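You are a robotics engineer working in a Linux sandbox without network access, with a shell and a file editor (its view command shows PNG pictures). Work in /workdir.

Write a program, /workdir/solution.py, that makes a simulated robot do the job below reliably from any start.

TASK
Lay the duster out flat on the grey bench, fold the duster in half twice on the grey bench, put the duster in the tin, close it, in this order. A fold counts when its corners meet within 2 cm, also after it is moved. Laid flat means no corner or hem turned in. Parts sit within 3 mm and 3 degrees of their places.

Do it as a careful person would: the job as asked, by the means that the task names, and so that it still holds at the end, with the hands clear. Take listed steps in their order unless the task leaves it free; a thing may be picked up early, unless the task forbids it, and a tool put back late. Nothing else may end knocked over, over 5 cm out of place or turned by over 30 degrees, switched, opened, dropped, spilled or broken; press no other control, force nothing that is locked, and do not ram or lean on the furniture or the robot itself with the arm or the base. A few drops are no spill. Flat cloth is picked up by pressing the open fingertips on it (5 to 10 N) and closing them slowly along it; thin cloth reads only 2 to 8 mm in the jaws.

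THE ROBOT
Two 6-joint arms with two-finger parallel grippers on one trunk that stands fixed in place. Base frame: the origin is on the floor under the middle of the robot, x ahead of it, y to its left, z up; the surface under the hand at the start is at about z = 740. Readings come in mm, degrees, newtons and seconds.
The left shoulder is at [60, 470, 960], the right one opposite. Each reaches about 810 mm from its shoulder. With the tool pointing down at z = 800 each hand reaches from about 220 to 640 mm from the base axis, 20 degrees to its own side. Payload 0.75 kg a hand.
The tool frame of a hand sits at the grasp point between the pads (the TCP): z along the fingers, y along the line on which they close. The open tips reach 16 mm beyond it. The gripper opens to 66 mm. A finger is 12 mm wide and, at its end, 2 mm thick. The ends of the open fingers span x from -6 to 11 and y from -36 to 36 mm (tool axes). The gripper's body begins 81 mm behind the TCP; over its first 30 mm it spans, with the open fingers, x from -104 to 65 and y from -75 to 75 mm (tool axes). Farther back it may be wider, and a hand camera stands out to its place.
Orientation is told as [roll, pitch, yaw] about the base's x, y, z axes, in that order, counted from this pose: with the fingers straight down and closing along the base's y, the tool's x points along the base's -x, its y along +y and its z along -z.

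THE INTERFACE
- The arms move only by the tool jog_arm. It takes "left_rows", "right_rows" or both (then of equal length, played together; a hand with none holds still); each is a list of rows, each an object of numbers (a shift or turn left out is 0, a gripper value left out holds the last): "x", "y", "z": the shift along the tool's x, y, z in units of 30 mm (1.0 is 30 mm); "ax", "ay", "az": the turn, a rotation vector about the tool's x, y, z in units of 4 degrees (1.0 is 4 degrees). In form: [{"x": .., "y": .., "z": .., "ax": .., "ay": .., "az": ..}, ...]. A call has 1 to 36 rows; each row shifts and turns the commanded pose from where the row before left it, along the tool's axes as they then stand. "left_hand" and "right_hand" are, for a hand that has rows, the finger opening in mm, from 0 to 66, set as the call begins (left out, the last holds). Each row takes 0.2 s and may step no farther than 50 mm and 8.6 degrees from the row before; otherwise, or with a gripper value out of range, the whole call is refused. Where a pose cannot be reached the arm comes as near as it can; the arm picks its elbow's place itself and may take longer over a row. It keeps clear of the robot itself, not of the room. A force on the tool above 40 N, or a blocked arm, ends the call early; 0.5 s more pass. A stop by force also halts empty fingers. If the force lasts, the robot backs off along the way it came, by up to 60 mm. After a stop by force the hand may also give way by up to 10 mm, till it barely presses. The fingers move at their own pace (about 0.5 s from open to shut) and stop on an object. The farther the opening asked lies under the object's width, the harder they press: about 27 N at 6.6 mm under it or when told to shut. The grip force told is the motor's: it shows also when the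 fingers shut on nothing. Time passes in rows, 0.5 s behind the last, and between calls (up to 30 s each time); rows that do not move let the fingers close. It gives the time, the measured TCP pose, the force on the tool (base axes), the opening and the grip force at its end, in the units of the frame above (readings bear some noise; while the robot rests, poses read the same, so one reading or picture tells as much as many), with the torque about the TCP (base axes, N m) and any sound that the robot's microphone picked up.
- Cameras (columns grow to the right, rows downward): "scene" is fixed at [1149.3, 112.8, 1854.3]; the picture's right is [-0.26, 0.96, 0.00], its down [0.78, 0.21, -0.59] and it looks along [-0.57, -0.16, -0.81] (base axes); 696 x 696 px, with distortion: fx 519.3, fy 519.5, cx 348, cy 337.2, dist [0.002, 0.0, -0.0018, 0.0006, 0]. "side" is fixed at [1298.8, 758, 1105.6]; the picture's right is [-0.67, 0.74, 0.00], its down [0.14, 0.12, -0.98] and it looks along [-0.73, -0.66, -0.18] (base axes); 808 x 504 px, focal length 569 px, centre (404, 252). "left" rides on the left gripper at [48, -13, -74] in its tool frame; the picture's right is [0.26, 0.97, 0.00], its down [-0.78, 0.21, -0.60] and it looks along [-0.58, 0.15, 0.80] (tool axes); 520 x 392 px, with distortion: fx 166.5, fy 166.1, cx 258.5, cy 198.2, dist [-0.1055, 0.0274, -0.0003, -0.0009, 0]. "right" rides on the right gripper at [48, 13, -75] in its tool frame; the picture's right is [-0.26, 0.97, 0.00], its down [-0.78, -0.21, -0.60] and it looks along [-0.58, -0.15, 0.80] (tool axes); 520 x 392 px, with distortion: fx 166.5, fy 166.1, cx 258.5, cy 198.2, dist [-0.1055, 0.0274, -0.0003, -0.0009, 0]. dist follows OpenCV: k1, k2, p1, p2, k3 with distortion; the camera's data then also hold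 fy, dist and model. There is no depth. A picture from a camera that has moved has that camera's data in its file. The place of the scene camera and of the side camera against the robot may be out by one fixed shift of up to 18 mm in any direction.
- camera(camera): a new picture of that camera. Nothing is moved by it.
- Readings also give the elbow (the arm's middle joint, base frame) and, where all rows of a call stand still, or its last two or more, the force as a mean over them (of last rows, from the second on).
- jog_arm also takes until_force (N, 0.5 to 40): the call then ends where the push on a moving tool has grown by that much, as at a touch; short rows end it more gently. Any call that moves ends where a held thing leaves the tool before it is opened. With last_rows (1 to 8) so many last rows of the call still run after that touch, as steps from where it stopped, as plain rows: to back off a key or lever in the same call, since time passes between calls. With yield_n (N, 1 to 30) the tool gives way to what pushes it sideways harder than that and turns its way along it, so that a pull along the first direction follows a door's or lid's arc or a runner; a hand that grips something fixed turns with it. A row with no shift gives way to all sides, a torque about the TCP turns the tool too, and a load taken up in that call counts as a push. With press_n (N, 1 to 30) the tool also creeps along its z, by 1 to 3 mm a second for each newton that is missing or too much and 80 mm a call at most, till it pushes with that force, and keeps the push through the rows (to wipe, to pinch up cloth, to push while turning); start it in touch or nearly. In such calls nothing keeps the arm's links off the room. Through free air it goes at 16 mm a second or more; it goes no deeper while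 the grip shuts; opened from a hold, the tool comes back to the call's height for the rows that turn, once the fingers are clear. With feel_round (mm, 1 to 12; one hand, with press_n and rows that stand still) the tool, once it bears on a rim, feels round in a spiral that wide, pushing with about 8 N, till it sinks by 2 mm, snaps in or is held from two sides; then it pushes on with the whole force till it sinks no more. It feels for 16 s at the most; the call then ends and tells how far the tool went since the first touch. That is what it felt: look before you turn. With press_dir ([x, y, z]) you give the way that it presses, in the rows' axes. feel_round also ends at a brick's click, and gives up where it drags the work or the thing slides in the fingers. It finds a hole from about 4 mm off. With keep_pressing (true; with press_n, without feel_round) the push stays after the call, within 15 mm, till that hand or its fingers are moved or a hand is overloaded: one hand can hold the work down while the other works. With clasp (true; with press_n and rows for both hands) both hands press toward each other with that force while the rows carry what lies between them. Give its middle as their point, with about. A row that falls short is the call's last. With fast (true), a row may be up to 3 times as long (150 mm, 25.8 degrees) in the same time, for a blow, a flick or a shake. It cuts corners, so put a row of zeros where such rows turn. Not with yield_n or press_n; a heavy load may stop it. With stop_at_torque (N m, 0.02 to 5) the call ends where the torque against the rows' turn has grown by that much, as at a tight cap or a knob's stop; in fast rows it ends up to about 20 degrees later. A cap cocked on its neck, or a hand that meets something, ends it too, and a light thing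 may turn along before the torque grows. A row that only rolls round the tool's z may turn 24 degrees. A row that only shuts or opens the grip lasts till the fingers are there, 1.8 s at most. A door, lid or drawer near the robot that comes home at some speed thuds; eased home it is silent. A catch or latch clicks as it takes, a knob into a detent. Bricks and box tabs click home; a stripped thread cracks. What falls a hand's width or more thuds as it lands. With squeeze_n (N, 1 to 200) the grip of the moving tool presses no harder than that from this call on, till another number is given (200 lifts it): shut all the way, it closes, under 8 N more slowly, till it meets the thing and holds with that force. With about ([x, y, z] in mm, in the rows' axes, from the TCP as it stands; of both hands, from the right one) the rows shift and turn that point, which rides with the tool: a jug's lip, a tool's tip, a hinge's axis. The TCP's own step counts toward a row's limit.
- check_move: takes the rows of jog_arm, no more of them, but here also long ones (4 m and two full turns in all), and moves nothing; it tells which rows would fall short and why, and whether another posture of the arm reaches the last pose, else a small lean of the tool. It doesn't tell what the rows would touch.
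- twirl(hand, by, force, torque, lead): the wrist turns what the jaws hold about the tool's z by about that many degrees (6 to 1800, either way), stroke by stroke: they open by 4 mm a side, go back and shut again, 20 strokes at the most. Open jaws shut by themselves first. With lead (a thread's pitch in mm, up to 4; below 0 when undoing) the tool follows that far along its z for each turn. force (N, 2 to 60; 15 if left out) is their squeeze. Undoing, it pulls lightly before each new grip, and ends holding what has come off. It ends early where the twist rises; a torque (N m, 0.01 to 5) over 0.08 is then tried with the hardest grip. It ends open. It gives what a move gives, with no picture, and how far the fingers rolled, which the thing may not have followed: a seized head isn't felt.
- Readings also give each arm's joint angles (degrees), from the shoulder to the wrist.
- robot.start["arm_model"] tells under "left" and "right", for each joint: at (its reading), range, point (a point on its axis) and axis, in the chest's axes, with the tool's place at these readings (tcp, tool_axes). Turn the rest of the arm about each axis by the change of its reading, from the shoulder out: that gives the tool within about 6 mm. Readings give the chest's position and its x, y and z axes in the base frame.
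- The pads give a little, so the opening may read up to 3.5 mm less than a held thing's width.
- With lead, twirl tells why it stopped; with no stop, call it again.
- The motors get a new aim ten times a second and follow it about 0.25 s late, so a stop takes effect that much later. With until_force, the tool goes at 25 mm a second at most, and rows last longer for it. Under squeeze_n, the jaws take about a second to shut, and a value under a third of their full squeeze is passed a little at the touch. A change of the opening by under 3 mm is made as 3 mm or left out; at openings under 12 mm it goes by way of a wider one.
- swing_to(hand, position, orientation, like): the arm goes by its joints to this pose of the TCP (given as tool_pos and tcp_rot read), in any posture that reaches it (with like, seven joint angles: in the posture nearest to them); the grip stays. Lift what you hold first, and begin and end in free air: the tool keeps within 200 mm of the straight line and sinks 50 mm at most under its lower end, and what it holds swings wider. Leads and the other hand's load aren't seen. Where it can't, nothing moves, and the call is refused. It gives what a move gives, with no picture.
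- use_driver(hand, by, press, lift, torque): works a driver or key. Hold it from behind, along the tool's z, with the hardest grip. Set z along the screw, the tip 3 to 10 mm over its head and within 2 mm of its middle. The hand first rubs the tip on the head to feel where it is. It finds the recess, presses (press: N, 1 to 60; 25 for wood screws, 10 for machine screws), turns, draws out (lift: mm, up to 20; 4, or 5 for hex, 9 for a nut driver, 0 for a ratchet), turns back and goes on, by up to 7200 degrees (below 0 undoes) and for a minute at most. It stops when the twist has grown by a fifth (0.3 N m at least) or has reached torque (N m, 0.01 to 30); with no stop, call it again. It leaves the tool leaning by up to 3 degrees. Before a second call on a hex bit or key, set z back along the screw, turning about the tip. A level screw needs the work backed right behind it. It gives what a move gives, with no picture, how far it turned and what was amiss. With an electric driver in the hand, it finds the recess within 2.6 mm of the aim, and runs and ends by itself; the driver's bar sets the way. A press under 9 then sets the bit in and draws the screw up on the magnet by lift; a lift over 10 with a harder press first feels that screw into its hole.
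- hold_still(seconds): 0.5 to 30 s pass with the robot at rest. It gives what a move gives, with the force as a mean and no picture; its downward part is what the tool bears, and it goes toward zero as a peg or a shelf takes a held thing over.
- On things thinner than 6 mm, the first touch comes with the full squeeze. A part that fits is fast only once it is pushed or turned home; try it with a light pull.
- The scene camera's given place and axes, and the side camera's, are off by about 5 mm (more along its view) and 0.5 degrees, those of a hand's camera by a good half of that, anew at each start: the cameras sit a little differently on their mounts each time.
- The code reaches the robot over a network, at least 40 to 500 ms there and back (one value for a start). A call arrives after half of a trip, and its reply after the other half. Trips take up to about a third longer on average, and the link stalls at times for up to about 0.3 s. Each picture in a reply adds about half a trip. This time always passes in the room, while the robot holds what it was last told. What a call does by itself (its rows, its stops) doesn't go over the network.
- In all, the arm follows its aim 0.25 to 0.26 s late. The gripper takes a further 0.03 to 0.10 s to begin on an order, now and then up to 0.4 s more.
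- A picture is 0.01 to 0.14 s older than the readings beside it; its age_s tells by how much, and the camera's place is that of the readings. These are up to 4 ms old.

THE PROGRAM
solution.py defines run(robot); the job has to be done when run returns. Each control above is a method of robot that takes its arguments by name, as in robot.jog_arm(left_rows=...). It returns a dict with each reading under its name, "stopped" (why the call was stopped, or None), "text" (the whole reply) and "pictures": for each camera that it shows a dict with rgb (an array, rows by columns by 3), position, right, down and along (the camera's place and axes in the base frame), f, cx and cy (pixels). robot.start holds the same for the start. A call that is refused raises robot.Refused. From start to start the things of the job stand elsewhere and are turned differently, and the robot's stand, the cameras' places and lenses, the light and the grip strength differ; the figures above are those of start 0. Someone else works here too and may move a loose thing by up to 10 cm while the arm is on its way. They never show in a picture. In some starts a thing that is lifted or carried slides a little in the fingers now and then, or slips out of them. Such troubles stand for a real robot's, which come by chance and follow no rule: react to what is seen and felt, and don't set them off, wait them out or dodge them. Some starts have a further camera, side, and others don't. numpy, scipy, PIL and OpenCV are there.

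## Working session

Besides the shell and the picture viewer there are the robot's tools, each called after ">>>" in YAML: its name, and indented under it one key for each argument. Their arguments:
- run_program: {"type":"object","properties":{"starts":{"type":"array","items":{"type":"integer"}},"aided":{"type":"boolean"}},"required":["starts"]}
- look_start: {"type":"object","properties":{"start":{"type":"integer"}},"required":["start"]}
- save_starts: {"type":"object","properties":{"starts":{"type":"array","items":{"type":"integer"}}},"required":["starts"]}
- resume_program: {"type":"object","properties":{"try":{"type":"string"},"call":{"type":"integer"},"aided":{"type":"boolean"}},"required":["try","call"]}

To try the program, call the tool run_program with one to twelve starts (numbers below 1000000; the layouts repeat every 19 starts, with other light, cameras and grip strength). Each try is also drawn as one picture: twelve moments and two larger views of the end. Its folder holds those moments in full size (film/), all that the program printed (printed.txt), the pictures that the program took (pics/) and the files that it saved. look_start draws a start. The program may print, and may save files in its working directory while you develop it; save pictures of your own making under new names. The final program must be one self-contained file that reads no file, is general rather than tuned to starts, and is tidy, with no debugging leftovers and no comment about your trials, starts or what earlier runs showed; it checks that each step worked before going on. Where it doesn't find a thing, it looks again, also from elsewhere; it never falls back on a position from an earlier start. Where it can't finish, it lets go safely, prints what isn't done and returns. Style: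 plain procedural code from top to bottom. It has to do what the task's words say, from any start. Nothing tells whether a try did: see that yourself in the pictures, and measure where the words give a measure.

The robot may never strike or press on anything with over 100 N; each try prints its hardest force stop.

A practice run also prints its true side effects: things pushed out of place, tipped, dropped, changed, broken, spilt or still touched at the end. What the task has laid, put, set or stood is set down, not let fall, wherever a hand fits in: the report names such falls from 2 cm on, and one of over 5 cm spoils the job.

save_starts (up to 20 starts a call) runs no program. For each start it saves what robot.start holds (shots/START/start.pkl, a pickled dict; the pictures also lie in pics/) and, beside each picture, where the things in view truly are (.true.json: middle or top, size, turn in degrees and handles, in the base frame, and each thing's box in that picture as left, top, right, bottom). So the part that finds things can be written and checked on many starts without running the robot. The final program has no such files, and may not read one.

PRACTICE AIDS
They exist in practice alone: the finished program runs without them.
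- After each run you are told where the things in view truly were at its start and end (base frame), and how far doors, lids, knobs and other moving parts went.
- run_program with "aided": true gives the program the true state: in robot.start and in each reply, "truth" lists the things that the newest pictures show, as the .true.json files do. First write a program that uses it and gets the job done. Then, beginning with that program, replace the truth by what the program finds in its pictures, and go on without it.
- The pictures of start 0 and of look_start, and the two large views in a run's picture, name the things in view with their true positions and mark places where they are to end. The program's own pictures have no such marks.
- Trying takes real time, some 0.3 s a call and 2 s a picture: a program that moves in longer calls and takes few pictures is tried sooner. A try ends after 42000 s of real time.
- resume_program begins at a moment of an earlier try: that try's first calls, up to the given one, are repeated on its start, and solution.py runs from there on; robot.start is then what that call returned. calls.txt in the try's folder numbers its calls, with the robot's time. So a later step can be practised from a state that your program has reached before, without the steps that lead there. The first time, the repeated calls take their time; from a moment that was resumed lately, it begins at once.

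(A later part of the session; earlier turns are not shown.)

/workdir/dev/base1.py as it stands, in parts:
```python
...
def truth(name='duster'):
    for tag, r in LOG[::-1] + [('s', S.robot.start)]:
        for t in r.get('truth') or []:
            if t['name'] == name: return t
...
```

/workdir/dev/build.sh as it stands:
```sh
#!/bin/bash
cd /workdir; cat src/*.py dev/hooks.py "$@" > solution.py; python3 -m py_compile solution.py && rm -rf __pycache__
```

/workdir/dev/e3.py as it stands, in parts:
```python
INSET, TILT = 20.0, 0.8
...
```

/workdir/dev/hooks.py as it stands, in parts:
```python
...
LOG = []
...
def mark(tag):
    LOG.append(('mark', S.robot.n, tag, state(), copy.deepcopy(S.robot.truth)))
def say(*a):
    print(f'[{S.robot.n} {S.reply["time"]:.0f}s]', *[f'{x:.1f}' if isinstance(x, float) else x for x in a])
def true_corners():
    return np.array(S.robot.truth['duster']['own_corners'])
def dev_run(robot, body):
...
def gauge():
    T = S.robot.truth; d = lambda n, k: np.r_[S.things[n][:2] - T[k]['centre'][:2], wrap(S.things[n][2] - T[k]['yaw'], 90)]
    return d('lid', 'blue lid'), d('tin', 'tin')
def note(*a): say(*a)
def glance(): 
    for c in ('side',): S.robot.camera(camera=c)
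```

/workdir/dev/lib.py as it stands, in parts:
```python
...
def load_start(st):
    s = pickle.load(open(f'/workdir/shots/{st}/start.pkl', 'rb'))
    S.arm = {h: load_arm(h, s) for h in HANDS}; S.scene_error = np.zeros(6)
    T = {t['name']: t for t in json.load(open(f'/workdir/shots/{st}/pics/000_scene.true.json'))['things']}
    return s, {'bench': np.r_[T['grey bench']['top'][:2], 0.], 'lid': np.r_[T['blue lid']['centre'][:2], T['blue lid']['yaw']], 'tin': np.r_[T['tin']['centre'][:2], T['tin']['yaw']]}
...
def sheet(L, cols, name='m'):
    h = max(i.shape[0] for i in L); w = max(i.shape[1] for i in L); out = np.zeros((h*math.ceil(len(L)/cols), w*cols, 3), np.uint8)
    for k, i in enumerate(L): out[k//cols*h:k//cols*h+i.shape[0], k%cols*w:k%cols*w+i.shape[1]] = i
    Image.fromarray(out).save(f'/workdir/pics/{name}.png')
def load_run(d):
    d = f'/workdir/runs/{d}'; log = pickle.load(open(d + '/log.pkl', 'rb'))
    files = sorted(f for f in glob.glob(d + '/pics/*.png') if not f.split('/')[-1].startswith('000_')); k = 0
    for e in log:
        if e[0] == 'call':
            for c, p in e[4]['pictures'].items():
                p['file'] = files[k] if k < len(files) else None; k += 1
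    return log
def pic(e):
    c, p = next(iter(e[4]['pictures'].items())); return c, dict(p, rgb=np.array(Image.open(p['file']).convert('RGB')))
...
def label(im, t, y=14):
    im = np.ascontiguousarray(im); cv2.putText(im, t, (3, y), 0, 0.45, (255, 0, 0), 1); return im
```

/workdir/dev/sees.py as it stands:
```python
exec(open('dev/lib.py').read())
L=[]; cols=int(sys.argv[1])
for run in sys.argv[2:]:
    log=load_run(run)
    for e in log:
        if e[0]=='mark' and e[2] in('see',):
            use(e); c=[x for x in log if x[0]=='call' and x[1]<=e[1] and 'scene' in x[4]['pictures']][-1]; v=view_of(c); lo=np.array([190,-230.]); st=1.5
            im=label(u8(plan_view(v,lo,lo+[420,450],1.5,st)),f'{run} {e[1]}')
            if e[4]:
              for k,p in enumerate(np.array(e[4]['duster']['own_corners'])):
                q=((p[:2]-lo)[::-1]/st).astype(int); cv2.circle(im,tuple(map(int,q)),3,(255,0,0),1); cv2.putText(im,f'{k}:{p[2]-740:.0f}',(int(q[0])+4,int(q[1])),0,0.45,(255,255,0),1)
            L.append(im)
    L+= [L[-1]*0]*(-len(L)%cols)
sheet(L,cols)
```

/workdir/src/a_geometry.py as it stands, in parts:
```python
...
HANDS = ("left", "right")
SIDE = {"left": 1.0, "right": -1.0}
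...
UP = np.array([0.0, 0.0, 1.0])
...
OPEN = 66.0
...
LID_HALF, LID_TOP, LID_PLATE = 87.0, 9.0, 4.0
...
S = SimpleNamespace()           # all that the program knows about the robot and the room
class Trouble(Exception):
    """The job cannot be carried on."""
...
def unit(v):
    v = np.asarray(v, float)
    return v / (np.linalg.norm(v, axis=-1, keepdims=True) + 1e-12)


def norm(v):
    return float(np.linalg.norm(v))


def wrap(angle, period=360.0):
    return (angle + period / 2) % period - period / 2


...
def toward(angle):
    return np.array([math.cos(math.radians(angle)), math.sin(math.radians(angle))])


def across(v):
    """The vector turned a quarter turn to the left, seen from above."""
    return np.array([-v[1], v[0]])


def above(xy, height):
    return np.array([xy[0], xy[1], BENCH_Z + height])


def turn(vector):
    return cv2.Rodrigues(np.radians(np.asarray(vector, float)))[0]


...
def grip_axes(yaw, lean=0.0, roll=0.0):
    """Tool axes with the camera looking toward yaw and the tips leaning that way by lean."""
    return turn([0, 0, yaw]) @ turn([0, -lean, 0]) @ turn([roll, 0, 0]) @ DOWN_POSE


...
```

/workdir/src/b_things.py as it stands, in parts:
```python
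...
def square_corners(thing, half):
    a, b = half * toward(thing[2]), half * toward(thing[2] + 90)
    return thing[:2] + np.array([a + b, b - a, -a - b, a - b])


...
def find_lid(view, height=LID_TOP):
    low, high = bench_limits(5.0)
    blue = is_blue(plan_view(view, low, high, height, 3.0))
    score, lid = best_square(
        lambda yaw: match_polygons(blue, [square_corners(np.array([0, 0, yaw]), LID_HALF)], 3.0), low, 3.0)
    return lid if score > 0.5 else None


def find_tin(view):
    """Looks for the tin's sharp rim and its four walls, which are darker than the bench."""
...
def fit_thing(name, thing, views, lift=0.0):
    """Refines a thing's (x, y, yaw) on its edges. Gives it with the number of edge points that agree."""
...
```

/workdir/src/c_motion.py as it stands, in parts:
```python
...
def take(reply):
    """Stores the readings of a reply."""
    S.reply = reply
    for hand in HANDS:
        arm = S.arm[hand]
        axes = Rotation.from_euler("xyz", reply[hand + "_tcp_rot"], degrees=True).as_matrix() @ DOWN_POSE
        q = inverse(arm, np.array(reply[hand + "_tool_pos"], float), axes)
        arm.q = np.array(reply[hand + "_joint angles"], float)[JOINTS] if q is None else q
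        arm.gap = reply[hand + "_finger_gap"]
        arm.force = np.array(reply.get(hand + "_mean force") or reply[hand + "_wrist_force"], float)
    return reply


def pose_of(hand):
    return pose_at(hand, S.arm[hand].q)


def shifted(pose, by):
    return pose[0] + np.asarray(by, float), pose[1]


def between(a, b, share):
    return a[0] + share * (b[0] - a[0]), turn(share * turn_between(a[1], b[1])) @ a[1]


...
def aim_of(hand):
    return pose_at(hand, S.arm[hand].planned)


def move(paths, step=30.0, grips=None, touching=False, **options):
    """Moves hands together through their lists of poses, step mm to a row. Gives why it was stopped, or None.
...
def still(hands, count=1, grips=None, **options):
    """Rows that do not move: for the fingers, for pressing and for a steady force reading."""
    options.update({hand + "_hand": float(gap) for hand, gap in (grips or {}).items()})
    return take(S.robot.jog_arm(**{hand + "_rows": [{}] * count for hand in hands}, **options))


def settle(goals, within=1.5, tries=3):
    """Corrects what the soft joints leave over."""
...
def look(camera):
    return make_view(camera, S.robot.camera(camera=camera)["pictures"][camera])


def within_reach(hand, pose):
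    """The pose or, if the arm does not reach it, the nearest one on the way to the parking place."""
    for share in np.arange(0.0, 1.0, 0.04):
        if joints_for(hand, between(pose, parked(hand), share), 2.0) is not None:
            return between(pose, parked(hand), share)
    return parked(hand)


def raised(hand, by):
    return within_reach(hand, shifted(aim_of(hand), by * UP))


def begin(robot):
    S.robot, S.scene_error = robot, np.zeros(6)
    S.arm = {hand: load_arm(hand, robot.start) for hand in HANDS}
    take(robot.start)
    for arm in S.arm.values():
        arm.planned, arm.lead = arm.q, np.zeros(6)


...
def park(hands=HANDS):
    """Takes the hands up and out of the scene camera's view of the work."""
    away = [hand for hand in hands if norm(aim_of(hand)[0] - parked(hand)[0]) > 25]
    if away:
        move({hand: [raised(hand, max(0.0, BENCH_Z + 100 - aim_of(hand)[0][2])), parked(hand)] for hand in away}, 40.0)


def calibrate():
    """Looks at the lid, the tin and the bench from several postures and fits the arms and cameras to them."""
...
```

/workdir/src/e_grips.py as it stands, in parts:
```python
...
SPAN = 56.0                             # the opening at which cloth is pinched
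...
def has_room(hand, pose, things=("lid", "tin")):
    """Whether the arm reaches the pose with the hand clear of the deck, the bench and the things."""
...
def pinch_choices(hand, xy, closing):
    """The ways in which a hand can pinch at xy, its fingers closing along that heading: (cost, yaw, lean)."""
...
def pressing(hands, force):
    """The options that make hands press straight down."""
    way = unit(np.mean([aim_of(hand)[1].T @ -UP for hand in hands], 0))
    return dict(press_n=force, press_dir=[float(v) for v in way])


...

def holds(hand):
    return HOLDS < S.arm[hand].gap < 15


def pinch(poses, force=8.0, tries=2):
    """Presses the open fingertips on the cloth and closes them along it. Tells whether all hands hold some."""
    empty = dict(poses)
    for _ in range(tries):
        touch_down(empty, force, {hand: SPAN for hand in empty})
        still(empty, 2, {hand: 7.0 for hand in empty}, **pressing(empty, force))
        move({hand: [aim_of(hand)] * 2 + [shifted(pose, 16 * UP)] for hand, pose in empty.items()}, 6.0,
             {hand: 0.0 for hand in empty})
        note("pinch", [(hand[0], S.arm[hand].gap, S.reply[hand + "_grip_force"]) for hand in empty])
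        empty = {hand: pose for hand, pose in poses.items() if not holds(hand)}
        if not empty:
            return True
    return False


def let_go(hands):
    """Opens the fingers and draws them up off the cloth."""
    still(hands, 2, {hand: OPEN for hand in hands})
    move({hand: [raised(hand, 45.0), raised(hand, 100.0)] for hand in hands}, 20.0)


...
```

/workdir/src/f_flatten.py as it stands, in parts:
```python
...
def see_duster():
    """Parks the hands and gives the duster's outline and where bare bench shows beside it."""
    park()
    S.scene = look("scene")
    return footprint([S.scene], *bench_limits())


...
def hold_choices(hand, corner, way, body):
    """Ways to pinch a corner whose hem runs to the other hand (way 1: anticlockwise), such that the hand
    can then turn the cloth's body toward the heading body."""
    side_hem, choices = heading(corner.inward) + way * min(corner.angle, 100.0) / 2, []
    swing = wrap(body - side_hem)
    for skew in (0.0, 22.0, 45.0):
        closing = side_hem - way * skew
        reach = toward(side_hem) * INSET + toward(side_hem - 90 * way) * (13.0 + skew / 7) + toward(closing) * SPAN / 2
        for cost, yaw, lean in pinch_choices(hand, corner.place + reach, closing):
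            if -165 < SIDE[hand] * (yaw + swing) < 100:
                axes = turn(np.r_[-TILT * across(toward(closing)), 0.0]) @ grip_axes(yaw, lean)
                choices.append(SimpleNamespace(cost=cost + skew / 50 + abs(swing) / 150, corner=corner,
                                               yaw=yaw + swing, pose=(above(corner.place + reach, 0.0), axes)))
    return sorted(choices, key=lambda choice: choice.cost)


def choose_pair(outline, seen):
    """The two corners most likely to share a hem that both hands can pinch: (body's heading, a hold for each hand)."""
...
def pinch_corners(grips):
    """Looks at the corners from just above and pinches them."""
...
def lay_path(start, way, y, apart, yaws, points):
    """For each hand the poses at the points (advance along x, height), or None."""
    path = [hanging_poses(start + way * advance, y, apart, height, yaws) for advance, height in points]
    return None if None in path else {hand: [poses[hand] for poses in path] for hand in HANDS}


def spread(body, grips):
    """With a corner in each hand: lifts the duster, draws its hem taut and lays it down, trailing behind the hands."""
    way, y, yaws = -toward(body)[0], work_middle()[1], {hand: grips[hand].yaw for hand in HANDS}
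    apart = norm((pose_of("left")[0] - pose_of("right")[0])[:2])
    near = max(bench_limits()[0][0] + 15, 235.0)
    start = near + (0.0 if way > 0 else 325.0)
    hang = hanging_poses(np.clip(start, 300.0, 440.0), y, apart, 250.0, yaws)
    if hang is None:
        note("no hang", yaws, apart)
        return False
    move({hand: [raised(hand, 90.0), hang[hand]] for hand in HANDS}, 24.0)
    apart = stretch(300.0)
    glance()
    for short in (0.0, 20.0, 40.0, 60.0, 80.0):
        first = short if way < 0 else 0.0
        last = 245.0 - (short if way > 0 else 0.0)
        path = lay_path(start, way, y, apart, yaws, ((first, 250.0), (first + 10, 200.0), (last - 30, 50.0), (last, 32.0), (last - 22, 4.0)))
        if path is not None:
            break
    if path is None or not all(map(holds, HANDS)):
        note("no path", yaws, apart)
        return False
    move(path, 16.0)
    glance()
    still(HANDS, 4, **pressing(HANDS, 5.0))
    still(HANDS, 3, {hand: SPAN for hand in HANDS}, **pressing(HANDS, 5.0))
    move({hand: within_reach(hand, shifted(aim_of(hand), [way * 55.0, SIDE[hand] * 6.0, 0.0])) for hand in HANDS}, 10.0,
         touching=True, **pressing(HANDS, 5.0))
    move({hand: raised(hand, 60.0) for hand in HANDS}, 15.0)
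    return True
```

```bash
cd /workdir; python3 - <<'E'
import re
def sub(f, a, b):
    s=open(f).read(); assert s.count(a)==1, (f, a, s.count(a)); open(f,'w').write(s.replace(a,b))
sub('src/c_motion.py', '''        arm.force = np.array(reply.get(hand + "_mean force") or reply[hand + "_wrist_force"], float)
''', '''        arm.force = np.array(reply.get(hand + "_mean force") or reply[hand + "_wrist_force"], float)
        arm.moment = np.array(reply[hand + "_moment"], float)
''')
sub('src/c_motion.py', '''def between(a, b, share):''', '''def turned(pose, by):
    return pose[0], turn(by) @ pose[1]


def between(a, b, share):''')
sub('src/e_grips.py', '''def holds(hand):''', '''def level(hands, force):
    """Rolls the pressing hands till both fingertips bear alike, as the torque tells."""
    for _ in range(4):
        axes = {hand: unit(np.cross(aim_of(hand)[1][:, 1], UP)) for hand in hands}
        uneven = {hand: S.arm[hand].moment @ axes[hand] for hand in hands}
        note("level", *[f"{m:.2f}" for m in uneven.values()], quiet=True)
        goals = {hand: [turned(aim_of(hand), axes[hand] * np.clip(2.4 * moment, -0.9, 0.9))] * 2
                 for hand, moment in uneven.items() if abs(moment) > 0.13}
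        if not goals:
            break
        move(goals, touching=True, **pressing(goals, force))


def holds(hand):''')
sub('src/e_grips.py', '''        still(empty, 2, {hand: 7.0 for hand in empty}, **pressing(empty, force))
        move({hand: [aim_of(hand)] * 2 + [shifted(pose, 16 * UP)] for hand, pose in empty.items()}, 6.0,
             {hand: 0.0 for hand in empty})
''', '''        level(empty, force)
        still(empty, 2, {hand: 7.0 for hand in empty}, **pressing(empty, force))
        move({hand: [shifted(aim_of(hand), 0.3 * UP), shifted(aim_of(hand), 0.6 * UP), shifted(pose, 16 * UP)]
              for hand, pose in empty.items()}, 6.0, {hand: 0.0 for hand in empty})
''')
sub('src/f_flatten.py', '''                axes = turn(np.r_[-TILT * across(toward(closing)), 0.0]) @ grip_axes(yaw, lean)
''', '''                axes = grip_axes(yaw, lean)
''')
s=open('src/f_flatten.py').read(); i=s.index('    for short in (0.0')
s=s[:i]+'''    for short in (0.0, 20.0, 40.0, 60.0, 80.0):
        first = short if way < 0 else 0.0
        last = 235.0 - (short if way > 0 else 0.0)
        path = lay_path(start, way, y, apart, yaws, ((first, 250.0), (first + 10, 200.0), (last - 30, 50.0), (last, 30.0), (last - 18, 4.0)))
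        if path is not None:
            break
    if path is None or not all(map(holds, HANDS)):
        note("no path", yaws, apart)
        return False
    move({hand: path[hand][:-1] for hand in HANDS}, 16.0)
    glance("left")
    move({hand: path[hand][-1] for hand in HANDS}, 8.0, touching=True)
    move({hand: [turned(aim_of(hand), [0.0, way * 7.0, 0.0])] * 4 for hand in HANDS}, touching=True, **pressing(HANDS, 5.0))
    glance("left")
    still(HANDS, 3, {hand: SPAN for hand in HANDS}, **pressing(HANDS, 5.0))
    glance("left")
    move({hand: within_reach(hand, shifted(aim_of(hand), [way * 75.0, SIDE[hand] * 8.0, 0.0])) for hand in HANDS}, 10.0,
         touching=True, **pressing(HANDS, 5.0))
    glance("left")
    move({hand: raised(hand, 60.0) for hand in HANDS}, 15.0)
    return True
'''
s=s.replace("start = near + (0.0 if way > 0 else 325.0)","start = near + (0.0 if way > 0 else 335.0)").replace("    glance()\n","")
open('src/f_flatten.py','w').write(s)
sub('dev/hooks.py','''def note(*a): say(*a)
def glance(): 
    for c in ('side',): S.robot.camera(camera=c)
''','''def note(*a, quiet=False):
    LOG.append(('note', S.robot.n, a))
    if not quiet: say(*a)
def glance(*cams):
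    for c in cams:
        try: S.robot.camera(camera=c)
        except S.robot.Refused: pass
def layout(robot):
    T = {t['name']: t for t in robot.start['truth']}
    return int(np.linalg.norm(np.array(TINS) - T['tin']['centre'][:2], axis=1).argmin())
''')
E
cat > src/h_lid.py <<'E'


# ---------------------------------------------------------------- the lid

KNOB_HOLD = 14.0                        # the fingertips' height over the lid's underside when they hold its knob
SEATED = 40.0                           # how much higher the lid lies on the tin than on the bench


def carried(pose, start, end):
    """The hand's pose when the thing that it holds has gone from one (x, y, yaw) to another."""
    spin = turn([0.0, 0.0, end[2] - start[2]])
    return spin @ (pose[0] - np.r_[start[:2], 0.0]) + np.r_[end[:2], 0.0], spin @ pose[1]


def locate(name, lift=0.0):
    """Finds the lid or the tin anew with the scene camera."""
    view = look("scene")
    found = find_lid(view, LID_TOP + lift) if name == "lid" else find_tin(view)
    if found is not None:
        S.things[name] = fit_thing(name, found, [view], lift)[0]
    return found is not None


def see_closely(hand, name, lift=0.0):
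    """Refines the thing's place with the hand's camera. Tells whether it is where it was thought to be."""
    thing, agree = fit_thing(name, S.things[name], [look(hand)], lift)
    note("closely", hand, name, thing - S.things[name], agree, quiet=True)
    if agree >= 16 and norm((thing - S.things[name])[:2]) < 18:
        S.things[name] = thing
        return True
    return False


def knob_hold(hand, goal, lift, goal_lift):
    """A pose on the lid's knob from which the hand can carry the lid to the goal, and the goal's yaw for it."""
    lid, choices = S.things["lid"], []
    for lean in (0.0, 10.0, 20.0, 30.0):
        for yaw in lid[2] + 90.0 * np.arange(4):
            pose = above(lid, KNOB_HOLD + lift), grip_axes(yaw, lean)
            for spin in wrap(goal[2] - lid[2], 90.0) + np.array([0.0, 90.0, -90.0]):
                end = shifted(carried(pose, lid, np.r_[goal[:2], lid[2] + spin]), (goal_lift - lift) * UP)
                if all(has_room(hand, shifted(p, rise * UP), ()) for p in (pose, end) for rise in (0.0, 75.0)):
                    awkward = abs(wrap(yaw + 25 * SIDE[hand])) + abs(wrap(yaw + spin + 25 * SIDE[hand]))
                    choices.append((10 * lean + awkward + abs(spin), pose, spin))
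        if choices:
            return min(choices, key=lambda choice: choice[0])[1:]
    raise Trouble(f"the {hand} hand cannot carry the lid")


def pick_lid(hand, goal, lift=0.0, goal_lift=0.0):
    """Grips the lid's knob. Gives the pose of the hand and the lid's (x, y, yaw) as they then are, or None."""
    pose = knob_hold(hand, goal, lift, goal_lift)[0]
    move({hand: [raised(hand, max(0.0, pose[0][2] + 75 - aim_of(hand)[0][2])), shifted(pose, 75 * UP)]}, 40.0, {hand: OPEN})
    move({hand: shifted(pose, 45 * UP)}, 20.0)
    if not see_closely(hand, "lid", lift):
        return None
    pose, spin = knob_hold(hand, goal, lift, goal_lift)
    if move({hand: [shifted(pose, 28 * UP), pose]}, 10.0):
        return None
    settle({hand: pose}, 1.5, 2)
    still([hand], 2, {hand: 0.0})
    note("knob", S.arm[hand].gap)
    if not (20 < S.arm[hand].gap < 36 and see_closely(hand, "lid", lift)):
        return None
    return pose_of(hand), S.things["lid"].copy(), spin


def move_lid(hand, goal):
    """Carries the lid to another place on the bench."""
    for _ in range(4):
        hold = pick_lid(hand, goal)
        if hold:
            pose, lid, spin = hold
            S.things["lid"] = np.r_[goal[:2], lid[2] + spin]
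            end = carried(pose, lid, S.things["lid"])
            move({hand: [shifted(pose, 20 * UP), shifted(end, 20 * UP), shifted(end, 6 * UP)]}, 25.0)
            move({hand: shifted(end, -1.5 * UP)}, 3.0)
        let_go([hand])
        if hold:
            return
        park([hand])
        locate("lid")
    raise Trouble("the lid could not be moved")
E
python3 - <<'E'
exec(open('/workdir/dev/lib.py').read())
T=[load_start(i)[1] for i in range(19)]
open('/workdir/dev/hooks.py','a').write('TINS = '+str([[int(v) for v in t['tin'][:2]] for t in T])+'\n')
for i,t in enumerate(T): print(i,t['tin'],t['lid'],t['bench'][:2], 'tin left edge %.0f lid right edge %.0f'%(square_corners(t['tin'],85)[:,1].max(),square_corners(t['lid'],87)[:,1].min()))
print(json.load(open('/workdir/shots/3/pics/000_scene.true.json'))['things'])
E
```

```text
0 [ 499. -421.   51.] [447. 228. -44.] [530. -40.] tin left edge -301 lid right edge 105
1 [ 355. -218.  -82.] [442. 387. -81.] [480.  60.] tin left edge -122 lid right edge 287
2 [ 409. -307.  125.] [428. 247. -46.] [480.  10.] tin left edge -189 lid right edge 124
3 [ 430. -221.    4.] [444. 279. 154.] [530.  60.] tin left edge -130 lid right edge 163
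4 [ 465. -358. -152.] [468. 207. 161.] [530. -40.] tin left edge -243 lid right edge 96
5 [ 511. -316.   20.] [586. 414. 135.] [580.  60.] tin left edge -207 lid right edge 291
6 [ 470. -388.  -26.] [432. 176. -83.] [530. -40.] tin left edge -274 lid right edge 79
7 [ 400. -286.   97.] [297. 244. 171.] [480.  10.] tin left edge -191 lid right edge 144
8 [ 366. -282.  105.] [415. 270. 126.] [530.  10.] tin left edge -178 lid right edge 148
9 [ 374. -369.  -90.] [424. 225.  33.] [530. -40.] tin left edge -284 lid right edge 105
10 [ 398. -328. -101.] [511. 324. 135.] [530. -40.] tin left edge -228 lid right edge 201
11 [ 408. -233.  -91.] [515. 325. 143.] [530.  60.] tin left edge -147 lid right edge 203
12 [ 406. -460.  -22.] [486. 170. 112.] [480. -90.] tin left edge -349 lid right edge 57
13 [ 281. -322. -177.] [282. 264. -85.] [480.  10.] tin left edge -233 lid right edge 170
14 [ 475. -399. -165.] [503. 197. -12.] [530. -40.] tin left edge -295 lid right edge 94
15 [ 433. -280.   96.] [342. 263. -39.] [480.  10.] tin left edge -187 lid right edge 141
16 [ 391. -371.  133.] [ 297.  186. -141.] [480. -40.] tin left edge -251 lid right edge 64
17 [ 430. -285.  156.] [524. 327. -71.] [580.  60.] tin left edge -173 lid right edge 216
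18 [ 519. -394.   66.] [382. 136.  98.] [480. -90.] tin left edge -282 lid right edge 38
[{'name': 'duster', 'centre': [409.0, 22.0, 753.0], 'corners': [[333.0, 118.0, 751.0], [460.0, -103.0, 741.0], [512.0, 35.0, 742.0], [375.0, 162.0, 746.0]], 'top_z': 783.0, 'own_corners': [[375.0, 162.0, 746.0], [395.0, 51.0, 741.0], [488.0, -77.0, 741.0], [512.0, 35.0, 742.0]], 'lies_open': 0.43, 'box': [286, 268, 385, 327]}, {'name': 'grey bench', 'top': [530.0, 60.0, 740.0], 'size': [1180.0, 680.0], 'yaw': -90.0}, {'name': 'box', 'top': [430.0, -221.0, 744.0], 'size': [164.0, 164.0], 'yaw': 4.0}, {'name': 'tin', 'centre': [430.0, -221.0, 762.0], 'size': [170.0, 170.0, 45.0], 'yaw': 4.0, 'tilt': 0, 'foot_top_z': [740.0, 785.0], 'box': [190, 277, 276, 352]}, {'name': 'blue lid', 'centre': [444.0, 279.0, 757.0], 'size': [174.0, 174.0, 34.0], 'yaw': 154.0, 'tilt': 0, 'foot_top_z': [740.0, 774.0], 'box': [398, 263, 476, 319]}]
```

```bash
cd /workdir; cat >> src/h_lid.py <<'E'


def put_lid_on(hand):
    """Measures the tin from where the hand will let go of the lid, then fetches the lid and sets it on."""
    pose, spin = knob_hold(hand, S.things["tin"], 0.0, SEATED)
    end = shifted(carried(pose, S.things["lid"], np.r_[S.things["tin"][:2], S.things["lid"][2] + spin]), SEATED * UP)
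    move({hand: [shifted(end, 75 * UP), shifted(end, 45 * UP)]}, 30.0, {hand: OPEN})
    if not see_closely(hand, "tin"):
        return False
    note("tin high", gauge()[1])
    move({hand: end}, 10.0)
    see_closely(hand, "tin")
    note("tin low", gauge()[1])
    hold = pick_lid(hand, S.things["tin"], 0.0, SEATED)
    if not hold:
        return False
    note("lid held", gauge()[0])
    pose, lid, spin = hold
    tin = S.things["tin"]
    S.things["lid"] = np.r_[tin[:2], lid[2] + spin + wrap(tin[2] - lid[2] - spin, 90.0)]
    end = shifted(carried(pose, lid, S.things["lid"]), SEATED * UP)
    move({hand: [shifted(pose, 70 * UP), shifted(end, 30 * UP), shifted(end, 12 * UP)]}, 25.0)
    settle({hand: shifted(end, 12 * UP)}, 0.8, 3)
    glance(hand, "scene")
    note("hover", lid_on_tin(), pose_of(hand)[0] - end[0])
    move({hand: shifted(end, 1 * UP)}, 3.0, touching=True)
    still([hand], 5, **pressing([hand], 4.0))
    glance(hand, "scene")
    note("down", lid_on_tin(), pose_of(hand)[0] - end[0], S.arm[hand].moment * 10)
    let_go([hand])
    glance(hand, "scene", "side")
    note("free", lid_on_tin())
    return True
E
cat >> dev/hooks.py <<'E'
def lid_on_tin():
    T = S.robot.truth; l, t = T['blue lid'], T['tin']
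    return np.r_[np.array(l['centre']) - t['centre'], wrap(l['yaw'] - t['yaw'], 90), l['tilt']]
def rect_of(outline):
    (cx, cy), (w, h), a = cv2.minAreaRect(outline.astype(np.float32)); 
    while abs(a) > 45: a, w, h = a - math.copysign(90, a), h, w
    return np.array([cx, cy]), np.array([w, h]), a
E
cat > dev/e4.py <<'E'
INSET = 18.0
def lid_aside():
    lid = S.things['lid']
    if square_corners(lid, LID_HALF)[:, 1].min() < 230: move_lid('left', np.array([min(lid[0], 480.), 420., lid[2]]))
def flat_body(robot):
    lid_aside()
    for rnd in range(4):
        outline, seen = see_duster(); mark('see'); c, size, a = rect_of(outline)
        op = robot.truth['duster']['lies_open']
        say('SEE', str(op), size, str(round(cv2.contourArea(outline.astype(np.float32)) / 240**2, 2)))
        if rnd == 2: break
        pair = choose_pair(outline, seen)
        if pair is None: say('no pair'); break
        C = true_corners(); D = {h: np.linalg.norm(C[:, :2] - g.corner.place, axis=1) for h, g in pair[1].items()}
        say(pair[0], *[f'{h[0]} c{d.argmin()}/{d.min():.0f}' for h, d in D.items()])
        if not (pinch_corners(pair[1]) and spread(*pair)): let_go(HANDS)
def lid_body(robot):
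    outline, seen = see_duster(); c = outline.mean(0); h = 'left'
    ch = sorted(pinch_choices(h, c + [20, 0], 90) + pinch_choices(h, c + [20, 0], 0)); pose = above(c + [20, 0], 0), grip_axes(*ch[0][1:])
    move({h: shifted(pose, 100 * UP)}, 40.0); pinch({h: pose})
    to = above((330, 560), 200), grip_axes(0)
    move({h: [raised(h, 190), to, shifted(to, -160 * UP)]}, 40.0); let_go([h]); park()
    locate('lid'); locate('tin'); say(*gauge())
    move_lid('left', np.array([340., max(10., square_corners(S.things['tin'], 85)[:, 1].max() + 140), S.things['tin'][2]])); park(); say('moved', gauge()[0])
    locate('lid'); mark('handover'); put_lid_on('right'); park(); look('scene')
def body(robot):
    k = layout(robot); begin(robot); calibrate(); mark('cal')
    (lid_body if k in (0, 1, 5, 12, 16) else flat_body)(robot)
def run(robot): dev_run(robot, body)
E
dev/build.sh dev/e4.py
```

```text
(no output)
```

>>> run_program:
  starts: [0,1,5,12,16,2,6,7,8,11,13,17]
  aided: true

```text
start 0: the program ran to its end; ended at 97 s after 75 calls; force stops 0; side effects: lens cloth on the floor; picture: runs/008_start0/film.png
truly, at the start (base frame, mm): duster middle [447.0, -36.0, 756.0], its own corners [[350.0, 13.0, 746.0], [440.0, -22.0, 741.0], [552.0, -108.0, 741.0], [541.0, -14.0, 741.0]], 34% lying open; grey bench top [530.0, -40.0, 740.0], turned -90.0 degrees; box top [499.0, -421.0, 744.0], turned 51.0 degrees; tin middle [499.0, -421.0, 762.0], turned 51.0 degrees; blue lid middle [447.0, 228.0, 757.0], turned -44.0 degrees
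truly, at the end (base frame, mm): grey bench top [530.0, -40.0, 740.0], turned -90.0 degrees; tin middle [498.0, -420.0, 762.0], turned 51.0 degrees; blue lid middle [498.0, -418.0, 796.0], turned -39.0 degrees
[29 40s] pinch [('l', 1.9, 21.3)]
[35 51s] [-3.2 -5.7 -0.1] [-9.7  3.3 -0. ]
[40 58s] knob 29.0
[46 68s] moved [-8.  2. -1.]
[49 71s] tin high [-7.2  3.   0. ]
[51 73s] tin low [-7.9  3.1  0.3]
[58 82s] knob 29.0
[59 82s] lid held [-9.8  1.6 -0.3]
[64 88s] hover [ 0. -1. 49.  0.  0.] [ 0.3 -0.1 11.7]
[68 92s] down [ 1.  1. 34.  0.  0.] [ 1.7  1.1 -3.3] [1.7 4.7 0.2]
[73 95s] free [ 0.  2. 34.  0.  0.]
wall 482

start 1: the program ran to its end; ended at 110 s after 73 calls; force stops 0; side effects: none; picture: runs/008_start1/film.png
truly, at the start (base frame, mm): duster middle [345.0, 72.0, 756.0], its own corners [[364.0, 211.0, 741.0], [345.0, 92.0, 741.0], [376.0, -70.0, 741.0], [310.0, 93.0, 775.0]], 33% lying open; grey bench top [480.0, 60.0, 740.0], turned -90.0 degrees; box top [355.0, -218.0, 744.0], turned -82.0 degrees; tin middle [355.0, -218.0, 762.0], turned -82.0 degrees; blue lid middle [442.0, 387.0, 757.0], turned -81.0 degrees
truly, at the end (base frame, mm): duster middle [315.0, 555.0, 762.0], its own corners [[277.0, 630.0, 741.0], [286.0, 543.0, 741.0], [350.0, 611.0, 741.0], [307.0, 497.0, 765.0]], 26% lying open; grey bench top [480.0, 60.0, 740.0], turned -90.0 degrees; box top [355.0, -218.0, 744.0], turned -82.0 degrees; tin middle [355.0, -218.0, 762.0], turned -82.0 degrees; blue lid middle [356.0, -218.0, 796.0], turned -82.0 degrees
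[29 47s] pinch [('l', 2.1, 17.7)]
[35 58s] [-0.1 -4.   0.4] [1.9 4.6 0. ]
[40 66s] knob 29.1
[46 79s] moved [-4.   0.6  0. ]
[49 82s] tin high [1.  3.9 0.6]
[51 84s] tin low [0.4 4.3 0.8]
[58 94s] knob 29.1
[59 94s] lid held [-6.5  4.8  0.2]
[62 98s] hover [ 1. -1. 46.  1.  1.] [-0.7  0.1 11.9]
[66 102s] down [ 1.  0. 34.  0.  0.] [-1.8  0.6 -1. ] [ 1.4 -0.7  0.1]
[71 106s] free [ 1.  0. 34.  0.  0.]
wall 509

start 5: the program ran to its end; ended at 96 s after 57 calls; force stops 0; side effects: none; picture: runs/008_start5/film.png
truly, at the start (base frame, mm): duster middle [448.0, 43.0, 756.0], its own corners [[451.0, 182.0, 741.0], [457.0, 78.0, 741.0], [494.0, -96.0, 741.0], [403.0, 54.0, 765.0]], 31% lying open; grey bench top [580.0, 60.0, 740.0], turned -90.0 degrees; box top [511.0, -316.0, 744.0], turned 20.0 degrees; tin middle [511.0, -316.0, 762.0], turned 20.0 degrees; blue lid middle [586.0, 414.0, 757.0], turned 135.0 degrees
truly, at the end (base frame, mm): duster middle [310.0, 562.0, 758.0], its own corners [[210.0, 599.0, 725.0], [291.0, 537.0, 745.0], [376.0, 536.0, 741.0], [305.0, 519.0, 779.0]], 28% lying open; grey bench top [580.0, 60.0, 740.0], turned -90.0 degrees; box top [511.0, -316.0, 744.0], turned 20.0 degrees; tin middle [511.0, -316.0, 762.0], turned 20.0 degrees; blue lid middle [343.0, 7.0, 757.0], turned 110.0 degrees
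[29 47s] pinch [('l', 3.1, 22.7)]
[35 59s] [ 0.7 -8.1 -1.2] [-7.7  0.7 -1.3]
[41 68s] knob 29.1
[47 82s] moved [-3.   3.  -1.7]
[50 85s] tin high [-5.7 -2.  -0.9]
[52 87s] tin low [-4.8 -1.5 -0.3]
wall 472

start 12: the program ran to its end; ended at 29 s after 20 calls; force stops 0; side effects: none; picture: runs/008_start12/film.png
truly, at the start (base frame, mm): duster middle [359.0, -128.0, 753.0], its own corners [[325.0, 12.0, 746.0], [345.0, -99.0, 741.0], [438.0, -227.0, 741.0], [462.0, -115.0, 742.0]], 43% lying open; grey bench top [480.0, -90.0, 740.0], turned -90.0 degrees; box top [406.0, -460.0, 744.0], turned -22.0 degrees; tin middle [406.0, -460.0, 762.0], turned -22.0 degrees; blue lid middle [486.0, 170.0, 757.0], turned 112.0 degrees
truly, at the end (base frame, mm): duster middle [359.0, -128.0, 753.0], its own corners [[325.0, 12.0, 746.0], [345.0, -99.0, 741.0], [438.0, -227.0, 741.0], [462.0, -115.0, 742.0]], 43% lying open; grey bench top [480.0, -90.0, 740.0], turned -90.0 degrees; box top [406.0, -460.0, 744.0], turned -22.0 degrees; tin middle [406.0, -460.0, 762.0], turned -22.0 degrees; blue lid middle [486.0, 170.0, 757.0], turned 112.0 degrees
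Traceback (most recent call last):
  File "solution.py", line 1092, in dev_run
    body(spy)
    ~~~~^^^^^
  File "solution.py", line 1149, in body
    (lid_body if k in (0, 1, 5, 12, 16) else flat_body)(robot)
    ~~~~~~~~~~~~~~~~~~~~~~~~~~~~~~~~~~~~~~~~~~~~~~~~~~~^^^^^^^
  File "solution.py", line 1140, in lid_body
    ch = sorted(pinch_choices(h, c + [20, 0], 90) + pinch_choices(h, c + [20, 0], 0)); pose = above(c + [20, 0], 0), grip_axes(*ch[0][1:])
                                                                                                                                ~~^^^
IndexError: list index out of range

wall 115

start 16: the program ran to its end; ended at 97 s after 74 calls; force stops 0; side effects: lens cloth on the floor; picture: runs/008_start16/film.png
truly, at the start (base frame, mm): duster middle [359.0, -78.0, 753.0], its own corners [[325.0, 62.0, 746.0], [345.0, -49.0, 741.0], [438.0, -177.0, 741.0], [462.0, -65.0, 741.0]], 43% lying open; grey bench top [480.0, -40.0, 740.0], turned -90.0 degrees; box top [391.0, -371.0, 744.0], turned 133.0 degrees; tin middle [391.0, -371.0, 762.0], turned 133.0 degrees; blue lid middle [297.0, 186.0, 757.0], turned -141.0 degrees
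truly, at the end (base frame, mm): grey bench top [480.0, -40.0, 740.0], turned -90.0 degrees; box top [347.0, -400.0, 744.0], turned 133.0 degrees; tin middle [347.0, -400.0, 762.0], turned 133.0 degrees; blue lid middle [392.0, -362.0, 802.0], turned -137.0 degrees
[29 40s] pinch [('l', 2.2, 18.2)]
[35 51s] [ 1.  -3.  -0.1] [6.6 4.5 0.3]
[40 59s] knob 29.3
[46 68s] moved [-2.   1.  -0.8]
[49 71s] tin high [9.7 3.7 0.3]
[51 72s] tin low [50.9 43.5  0.8]
[56 80s] knob 29.3
[57 80s] lid held [1.8 4.5 0.2]
[63 87s] hover [45. 37. 43.  0.  0.] [-0.7 -0.9 10.5]
[67 90s] down [45. 38. 40.  0.  0.] [-0.6 -0.1  7.3] [ 0.6  1.7 -0.3]
[72 94s] free [45. 38. 40.  0.  0.]
wall 463

start 2: the program ran to its end; ended at 144 s after 91 calls; force stops 0; side effects: none; picture: runs/008_start2/film.png
truly, at the start (base frame, mm): duster middle [359.0, -28.0, 753.0], its own corners [[325.0, 112.0, 746.0], [345.0, 1.0, 741.0], [438.0, -127.0, 741.0], [462.0, -15.0, 742.0]], 43% lying open; grey bench top [480.0, 10.0, 740.0], turned -90.0 degrees; box top [409.0, -307.0, 744.0], turned 125.0 degrees; tin middle [409.0, -307.0, 762.0], turned 125.0 degrees; blue lid middle [428.0, 247.0, 757.0], turned -46.0 degrees
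truly, at the end (base frame, mm): duster middle [315.0, 11.0, 746.0], its own corners [[368.0, 143.0, 741.0], [212.0, 90.0, 741.0], [256.0, -124.0, 741.0], [416.0, -54.0, 778.0]], 66% lying open; grey bench top [480.0, 10.0, 740.0], turned -90.0 degrees; box top [409.0, -307.0, 744.0], turned 125.0 degrees; tin middle [409.0, -307.0, 762.0], turned 125.0 degrees; blue lid middle [427.0, 425.0, 757.0], turned -46.0 degrees
[23 33s] knob 29.3
[30 44s] SEE 0.43 [251.7 159.4] 0.51
[30 44s] 180.0 r c3/10 l c0/10
[44 63s] pinch [('r', 4.8, 3.0), ('l', 2.0, 3.0)]
[50 73s] taut [4.9 6.2 7.2 7.  7.5] 214.3
[62 94s] SEE 0.82 [219.2 238.4] 0.77
[62 94s] 0.0 l c1/8 r c2/3
[76 116s] pinch [('l', 2.0, 24.6), ('r', 2.0, 24.8)]
[79 121s] taut [5.8 8.8] 203.1
[91 144s] SEE 0.66 [193.1 235.7] 0.68
wall 904

start 6: the program ran to its end; ended at 144 s after 96 calls; force stops 0; side effects: none; picture: runs/008_start6/film.png
truly, at the start (base frame, mm): duster middle [318.0, -52.0, 757.0], its own corners [[219.0, 23.0, 763.0], [317.0, -34.0, 741.0], [417.0, -150.0, 741.0], [406.0, -26.0, 741.0]], 33% lying open; grey bench top [530.0, -40.0, 740.0], turned -90.0 degrees; box top [470.0, -388.0, 744.0], turned -26.0 degrees; tin middle [470.0, -388.0, 762.0], turned -26.0 degrees; blue lid middle [432.0, 176.0, 757.0], turned -83.0 degrees
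truly, at the end (base frame, mm): duster middle [327.0, -24.0, 743.0], its own corners [[232.0, 115.0, 741.0], [228.0, -111.0, 741.0], [403.0, -175.0, 741.0], [467.0, 54.0, 741.0]], 87% lying open; grey bench top [530.0, -40.0, 740.0], turned -90.0 degrees; box top [470.0, -388.0, 744.0], turned -26.0 degrees; tin middle [470.0, -388.0, 762.0], turned -26.0 degrees; blue lid middle [425.0, 430.0, 757.0], turned -83.0 degrees
[23 33s] knob 29.0
[30 42s] SEE 0.33 [248.1 140.9] 0.4
[30 42s] 180.0 r c2/7 l c3/8
[43 62s] pinch [('r', 1.4, 33.2), ('l', 2.1, 29.0)]
[54 76s] taut [4.3 4.2 4.9 5.5 6.9] 190.8
[66 97s] SEE 0.94 [237.6 238.4] 0.91
[66 97s] 0.0 l c0/11 r c1/2
[80 116s] pinch [('l', 1.7, 28.0), ('r', 2.0, 24.0)]
[84 122s] taut [6.1 7.5 8.8] 208.0
[96 144s] SEE 0.87 [230.  241.5] 0.82
wall 872

start 7: the program ran to its end; ended at 80 s after 58 calls; force stops 0; side effects: none; picture: runs/008_start7/film.png
truly, at the start (base frame, mm): duster middle [361.0, -36.0, 752.0], its own corners [[300.0, 99.0, 741.0], [356.0, -4.0, 741.0], [433.0, -153.0, 741.0], [464.0, -67.0, 741.0]], 42% lying open; grey bench top [480.0, 10.0, 740.0], turned -90.0 degrees; box top [400.0, -286.0, 744.0], turned 97.0 degrees; tin middle [400.0, -286.0, 762.0], turned 97.0 degrees; blue lid middle [297.0, 244.0, 757.0], turned 171.0 degrees
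truly, at the end (base frame, mm): duster middle [361.0, -36.0, 752.0], its own corners [[300.0, 99.0, 741.0], [356.0, -4.0, 741.0], [433.0, -153.0, 741.0], [464.0, -67.0, 741.0]], 42% lying open; grey bench top [480.0, 10.0, 740.0], turned -90.0 degrees; box top [400.0, -286.0, 744.0], turned 97.0 degrees; tin middle [400.0, -286.0, 762.0], turned 97.0 degrees; blue lid middle [297.0, 245.0, 757.0], turned 171.0 degrees
[23 34s] knob 29.2
[33 48s] knob 29.2
[43 62s] knob 29.2
[53 74s] knob 29.2
Traceback (most recent call last):
  File "solution.py", line 1092, in dev_run
    body(spy)
    ~~~~^^^^^
  File "solution.py", line 1149, in body
    (lid_body if k in (0, 1, 5, 12, 16) else flat_body)(robot)
    ~~~~~~~~~~~~~~~~~~~~~~~~~~~~~~~~~~~~~~~~~~~~~~~~~~~^^^^^^^
  File "solution.py", line 1127, in flat_body
    lid_aside()
    ~~~~~~~~~^^
  File "solution.py", line 1125, in lid_aside
    if square_corners(lid, LID_HALF)[:, 1].min() < 230: move_lid('left', np.array([min(lid[0], 480.), 420., lid[2]]))
                                                        ~~~~~~~~^^^^^^^^^^^^^^^^^^^^^^^^^^^^^^^^^^^^^^^^^^^^^^^^^^^^^
  File "solution.py", line 1026, in move_lid
    raise Trouble("the lid could not be moved")
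<run_path>.Trouble: the lid could not be moved

wall 292

start 8: the program ran to its end; ended at 138 s after 86 calls; force stops 0; side effects: none; picture: runs/008_start8/film.png
truly, at the start (base frame, mm): duster middle [382.0, -6.0, 754.0], its own corners [[311.0, 94.0, 778.0], [377.0, 20.0, 741.0], [446.0, -96.0, 743.0], [494.0, -4.0, 741.0]], 41% lying open; grey bench top [530.0, 10.0, 740.0], turned -90.0 degrees; box top [366.0, -282.0, 744.0], turned 105.0 degrees; tin middle [366.0, -282.0, 762.0], turned 105.0 degrees; blue lid middle [415.0, 270.0, 757.0], turned 126.0 degrees
truly, at the end (base frame, mm): duster middle [356.0, 11.0, 744.0], its own corners [[251.0, 117.0, 741.0], [245.0, -112.0, 741.0], [490.0, -96.0, 741.0], [440.0, 147.0, 741.0]], 86% lying open; grey bench top [530.0, 10.0, 740.0], turned -90.0 degrees; box top [366.0, -282.0, 744.0], turned 105.0 degrees; tin middle [366.0, -282.0, 762.0], turned 105.0 degrees; blue lid middle [417.0, 357.0, 757.0], turned 126.0 degrees
[23 33s] knob 29.1
[30 44s] SEE 0.41 [208.2 148.4] 0.41
[30 44s] 180.0 r c2/58 l c3/13
[41 62s] pinch [('r', 1.9, 32.5), ('l', 1.9, 33.4)]
[45 69s] taut [4.3 6.8 9. ] 119.9
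[57 90s] SEE 0.86 [235.4 234.2] 0.8
[57 90s] 0.0 l c0/5 r c1/11
[70 109s] pinch [('l', 2.2, 31.1), ('r', 2.2, 9.3)]
[74 116s] taut [4.8 6.9 8.3] 207.1
[86 138s] SEE 0.86 [235.1 238.8] 0.83
wall 903

start 11: the program ran to its end; ended at 146 s after 94 calls; force stops 0; side effects: none; picture: runs/008_start11/film.png
truly, at the start (base frame, mm): duster middle [369.0, 59.0, 755.0], its own corners [[266.0, 112.0, 746.0], [358.0, 67.0, 741.0], [473.0, -27.0, 741.0], [452.0, 119.0, 741.0]], 38% lying open; grey bench top [530.0, 60.0, 740.0], turned -90.0 degrees; box top [408.0, -233.0, 744.0], turned -91.0 degrees; tin middle [408.0, -233.0, 762.0], turned -91.0 degrees; blue lid middle [515.0, 325.0, 757.0], turned 143.0 degrees
truly, at the end (base frame, mm): duster middle [353.0, 62.0, 743.0], its own corners [[237.0, 178.0, 741.0], [403.0, 11.0, 741.0], [443.0, -74.0, 741.0], [457.0, 165.0, 741.0]], 69% lying open; grey bench top [530.0, 60.0, 740.0], turned -90.0 degrees; box top [408.0, -233.0, 744.0], turned -91.0 degrees; tin middle [408.0, -233.0, 762.0], turned -91.0 degrees; blue lid middle [480.0, 423.0, 757.0], turned 143.0 degrees
[25 36s] knob 29.0
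[32 46s] SEE 0.38 [239.7 163.6] 0.4
[32 46s] 180.0 r c2/8 l c3/7
[46 68s] pinch [('r', 2.1, 8.3), ('l', 2.1, 28.6)]
[50 74s] taut [5.5 6.7 8.3] 148.2
[62 96s] SEE 0.87 [232.1 228.8] 0.68
[62 96s] 0.0 l c0/10 r c2/55
[76 116s] pinch [('l', 1.8, 24.7), ('r', 1.4, 23.1)]
[82 125s] taut [5.8 5.1 6.2 7.2 7.9] 253.7
[94 145s] SEE 0.69 [216.2 238.5] 0.67
wall 913

start 13: the program ran to its end; ended at 177 s after 122 calls; force stops 0; side effects: none; picture: runs/008_start13/film.png
truly, at the start (base frame, mm): duster middle [273.0, -1.0, 755.0], its own corners [[196.0, 92.0, 754.0], [280.0, 30.0, 741.0], [334.0, -120.0, 741.0], [377.0, 8.0, 741.0]], 39% lying open; grey bench top [480.0, 10.0, 740.0], turned -90.0 degrees; box top [281.0, -322.0, 744.0], turned -177.0 degrees; tin middle [281.0, -322.0, 762.0], turned -177.0 degrees; blue lid middle [282.0, 264.0, 757.0], turned -85.0 degrees
truly, at the end (base frame, mm): duster middle [333.0, 18.0, 743.0], its own corners [[409.0, 162.0, 741.0], [233.0, 120.0, 741.0], [268.0, -111.0, 741.0], [468.0, -77.0, 741.0]], 82% lying open; grey bench top [480.0, 10.0, 740.0], turned -90.0 degrees; box top [281.0, -322.0, 744.0], turned -177.0 degrees; tin middle [281.0, -322.0, 762.0], turned -177.0 degrees; blue lid middle [277.0, 424.0, 757.0], turned -85.0 degrees
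[25 34s] knob 29.1
[35 48s] knob 29.1
[45 60s] knob 29.1
[56 74s] knob 29.1
[63 83s] SEE 0.39 [236.8 159.8] 0.39
[63 83s] 180.0 r c2/11 l c3/11
[75 101s] pinch [('r', 2.2, 17.5), ('l', 2.2, 22.2)]
[80 109s] taut [5.8 5.2 6.6 9.9] 147.9
[92 129s] SEE 0.75 [225.5 233. ] 0.71
[92 129s] 0.0 l c1/5 r c2/7
[104 146s] pinch [('l', 2.2, 21.0), ('r', 1.9, 22.8)]
[110 155s] taut [5.6 6.  5.5 7.  8.2] 215.3
[122 177s] SEE 0.82 [217.4 245.3] 0.78
wall 1053

start 17: the program ran to its end; ended at 115 s after 83 calls; force stops 0; side effects: none; picture: runs/008_start17/film.png
truly, at the start (base frame, mm): duster middle [425.0, 25.0, 755.0], its own corners [[331.0, 84.0, 743.0], [420.0, 42.0, 741.0], [519.0, -79.0, 741.0], [515.0, 62.0, 741.0]], 35% lying open; grey bench top [580.0, 60.0, 740.0], turned -90.0 degrees; box top [430.0, -285.0, 744.0], turned 156.0 degrees; tin middle [430.0, -285.0, 762.0], turned 156.0 degrees; blue lid middle [524.0, 327.0, 757.0], turned -71.0 degrees
truly, at the end (base frame, mm): duster middle [461.0, -1.0, 741.0], its own corners [[343.0, 128.0, 741.0], [357.0, -96.0, 741.0], [581.0, -124.0, 744.0], [588.0, 107.0, 741.0]], 100% lying open; grey bench top [580.0, 60.0, 740.0], turned -90.0 degrees; box top [430.0, -285.0, 744.0], turned 156.0 degrees; tin middle [430.0, -285.0, 762.0], turned 156.0 degrees; blue lid middle [478.0, 427.0, 757.0], turned -71.0 degrees
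[24 32s] knob 29.2
[36 46s] knob 29.2
[43 55s] SEE 0.35 [223.  158.4] 0.39
[43 55s] 180.0 r c2/8 l c3/8
[57 75s] pinch [('r', 1.9, 21.0), ('l', 2.0, 18.1)]
[65 85s] taut [4.5 4.5 5.  6.2 8.6] 180.7
[77 105s] SEE 1.0 [234.5 237.6] 0.92
[77 105s] 180.0 r c2/26 l c3/9
[83 115s] SEE 1.0 [234.6 237.4] 0.92
wall 577
```

```bash
cd /workdir; python3 dev/sees.py 6 008_start2 008_start6 008_start8 008_start11 008_start13 008_start17 >/dev/null; python3 - <<'E'
exec(open('dev/lib.py').read())
im=np.array(Image.open('pics/m.png')); h=im.shape[0]//6; w=im.shape[1]//6
sheet([im[i*h:(i+1)*h, j*w:(j+1)*w] for i in range(6) for j in (1,2)],4,'m1')
L=[]
for st in (2,6,8,13):
    log=load_run(f'008_start{st}'); C=[e for e in log if e[0]=='call']
    idx=[i for i,e in enumerate(C) if e[2]=='camera' and e[3]['camera']=='left' and i>30 and C[i-1][3].get('left_hand')!=66 and C[i-1][2]!='camera' and 'right_rows' in C[i-1][3]]
    for i in idx[-4:]:
        L.append(label(cv2.resize(pic(C[i])[1]['rgb'][60:360,60:460],(340,255)),f'{st} {C[i][1]}'))
sheet(L,4)
E
```

```text
(no output)
```

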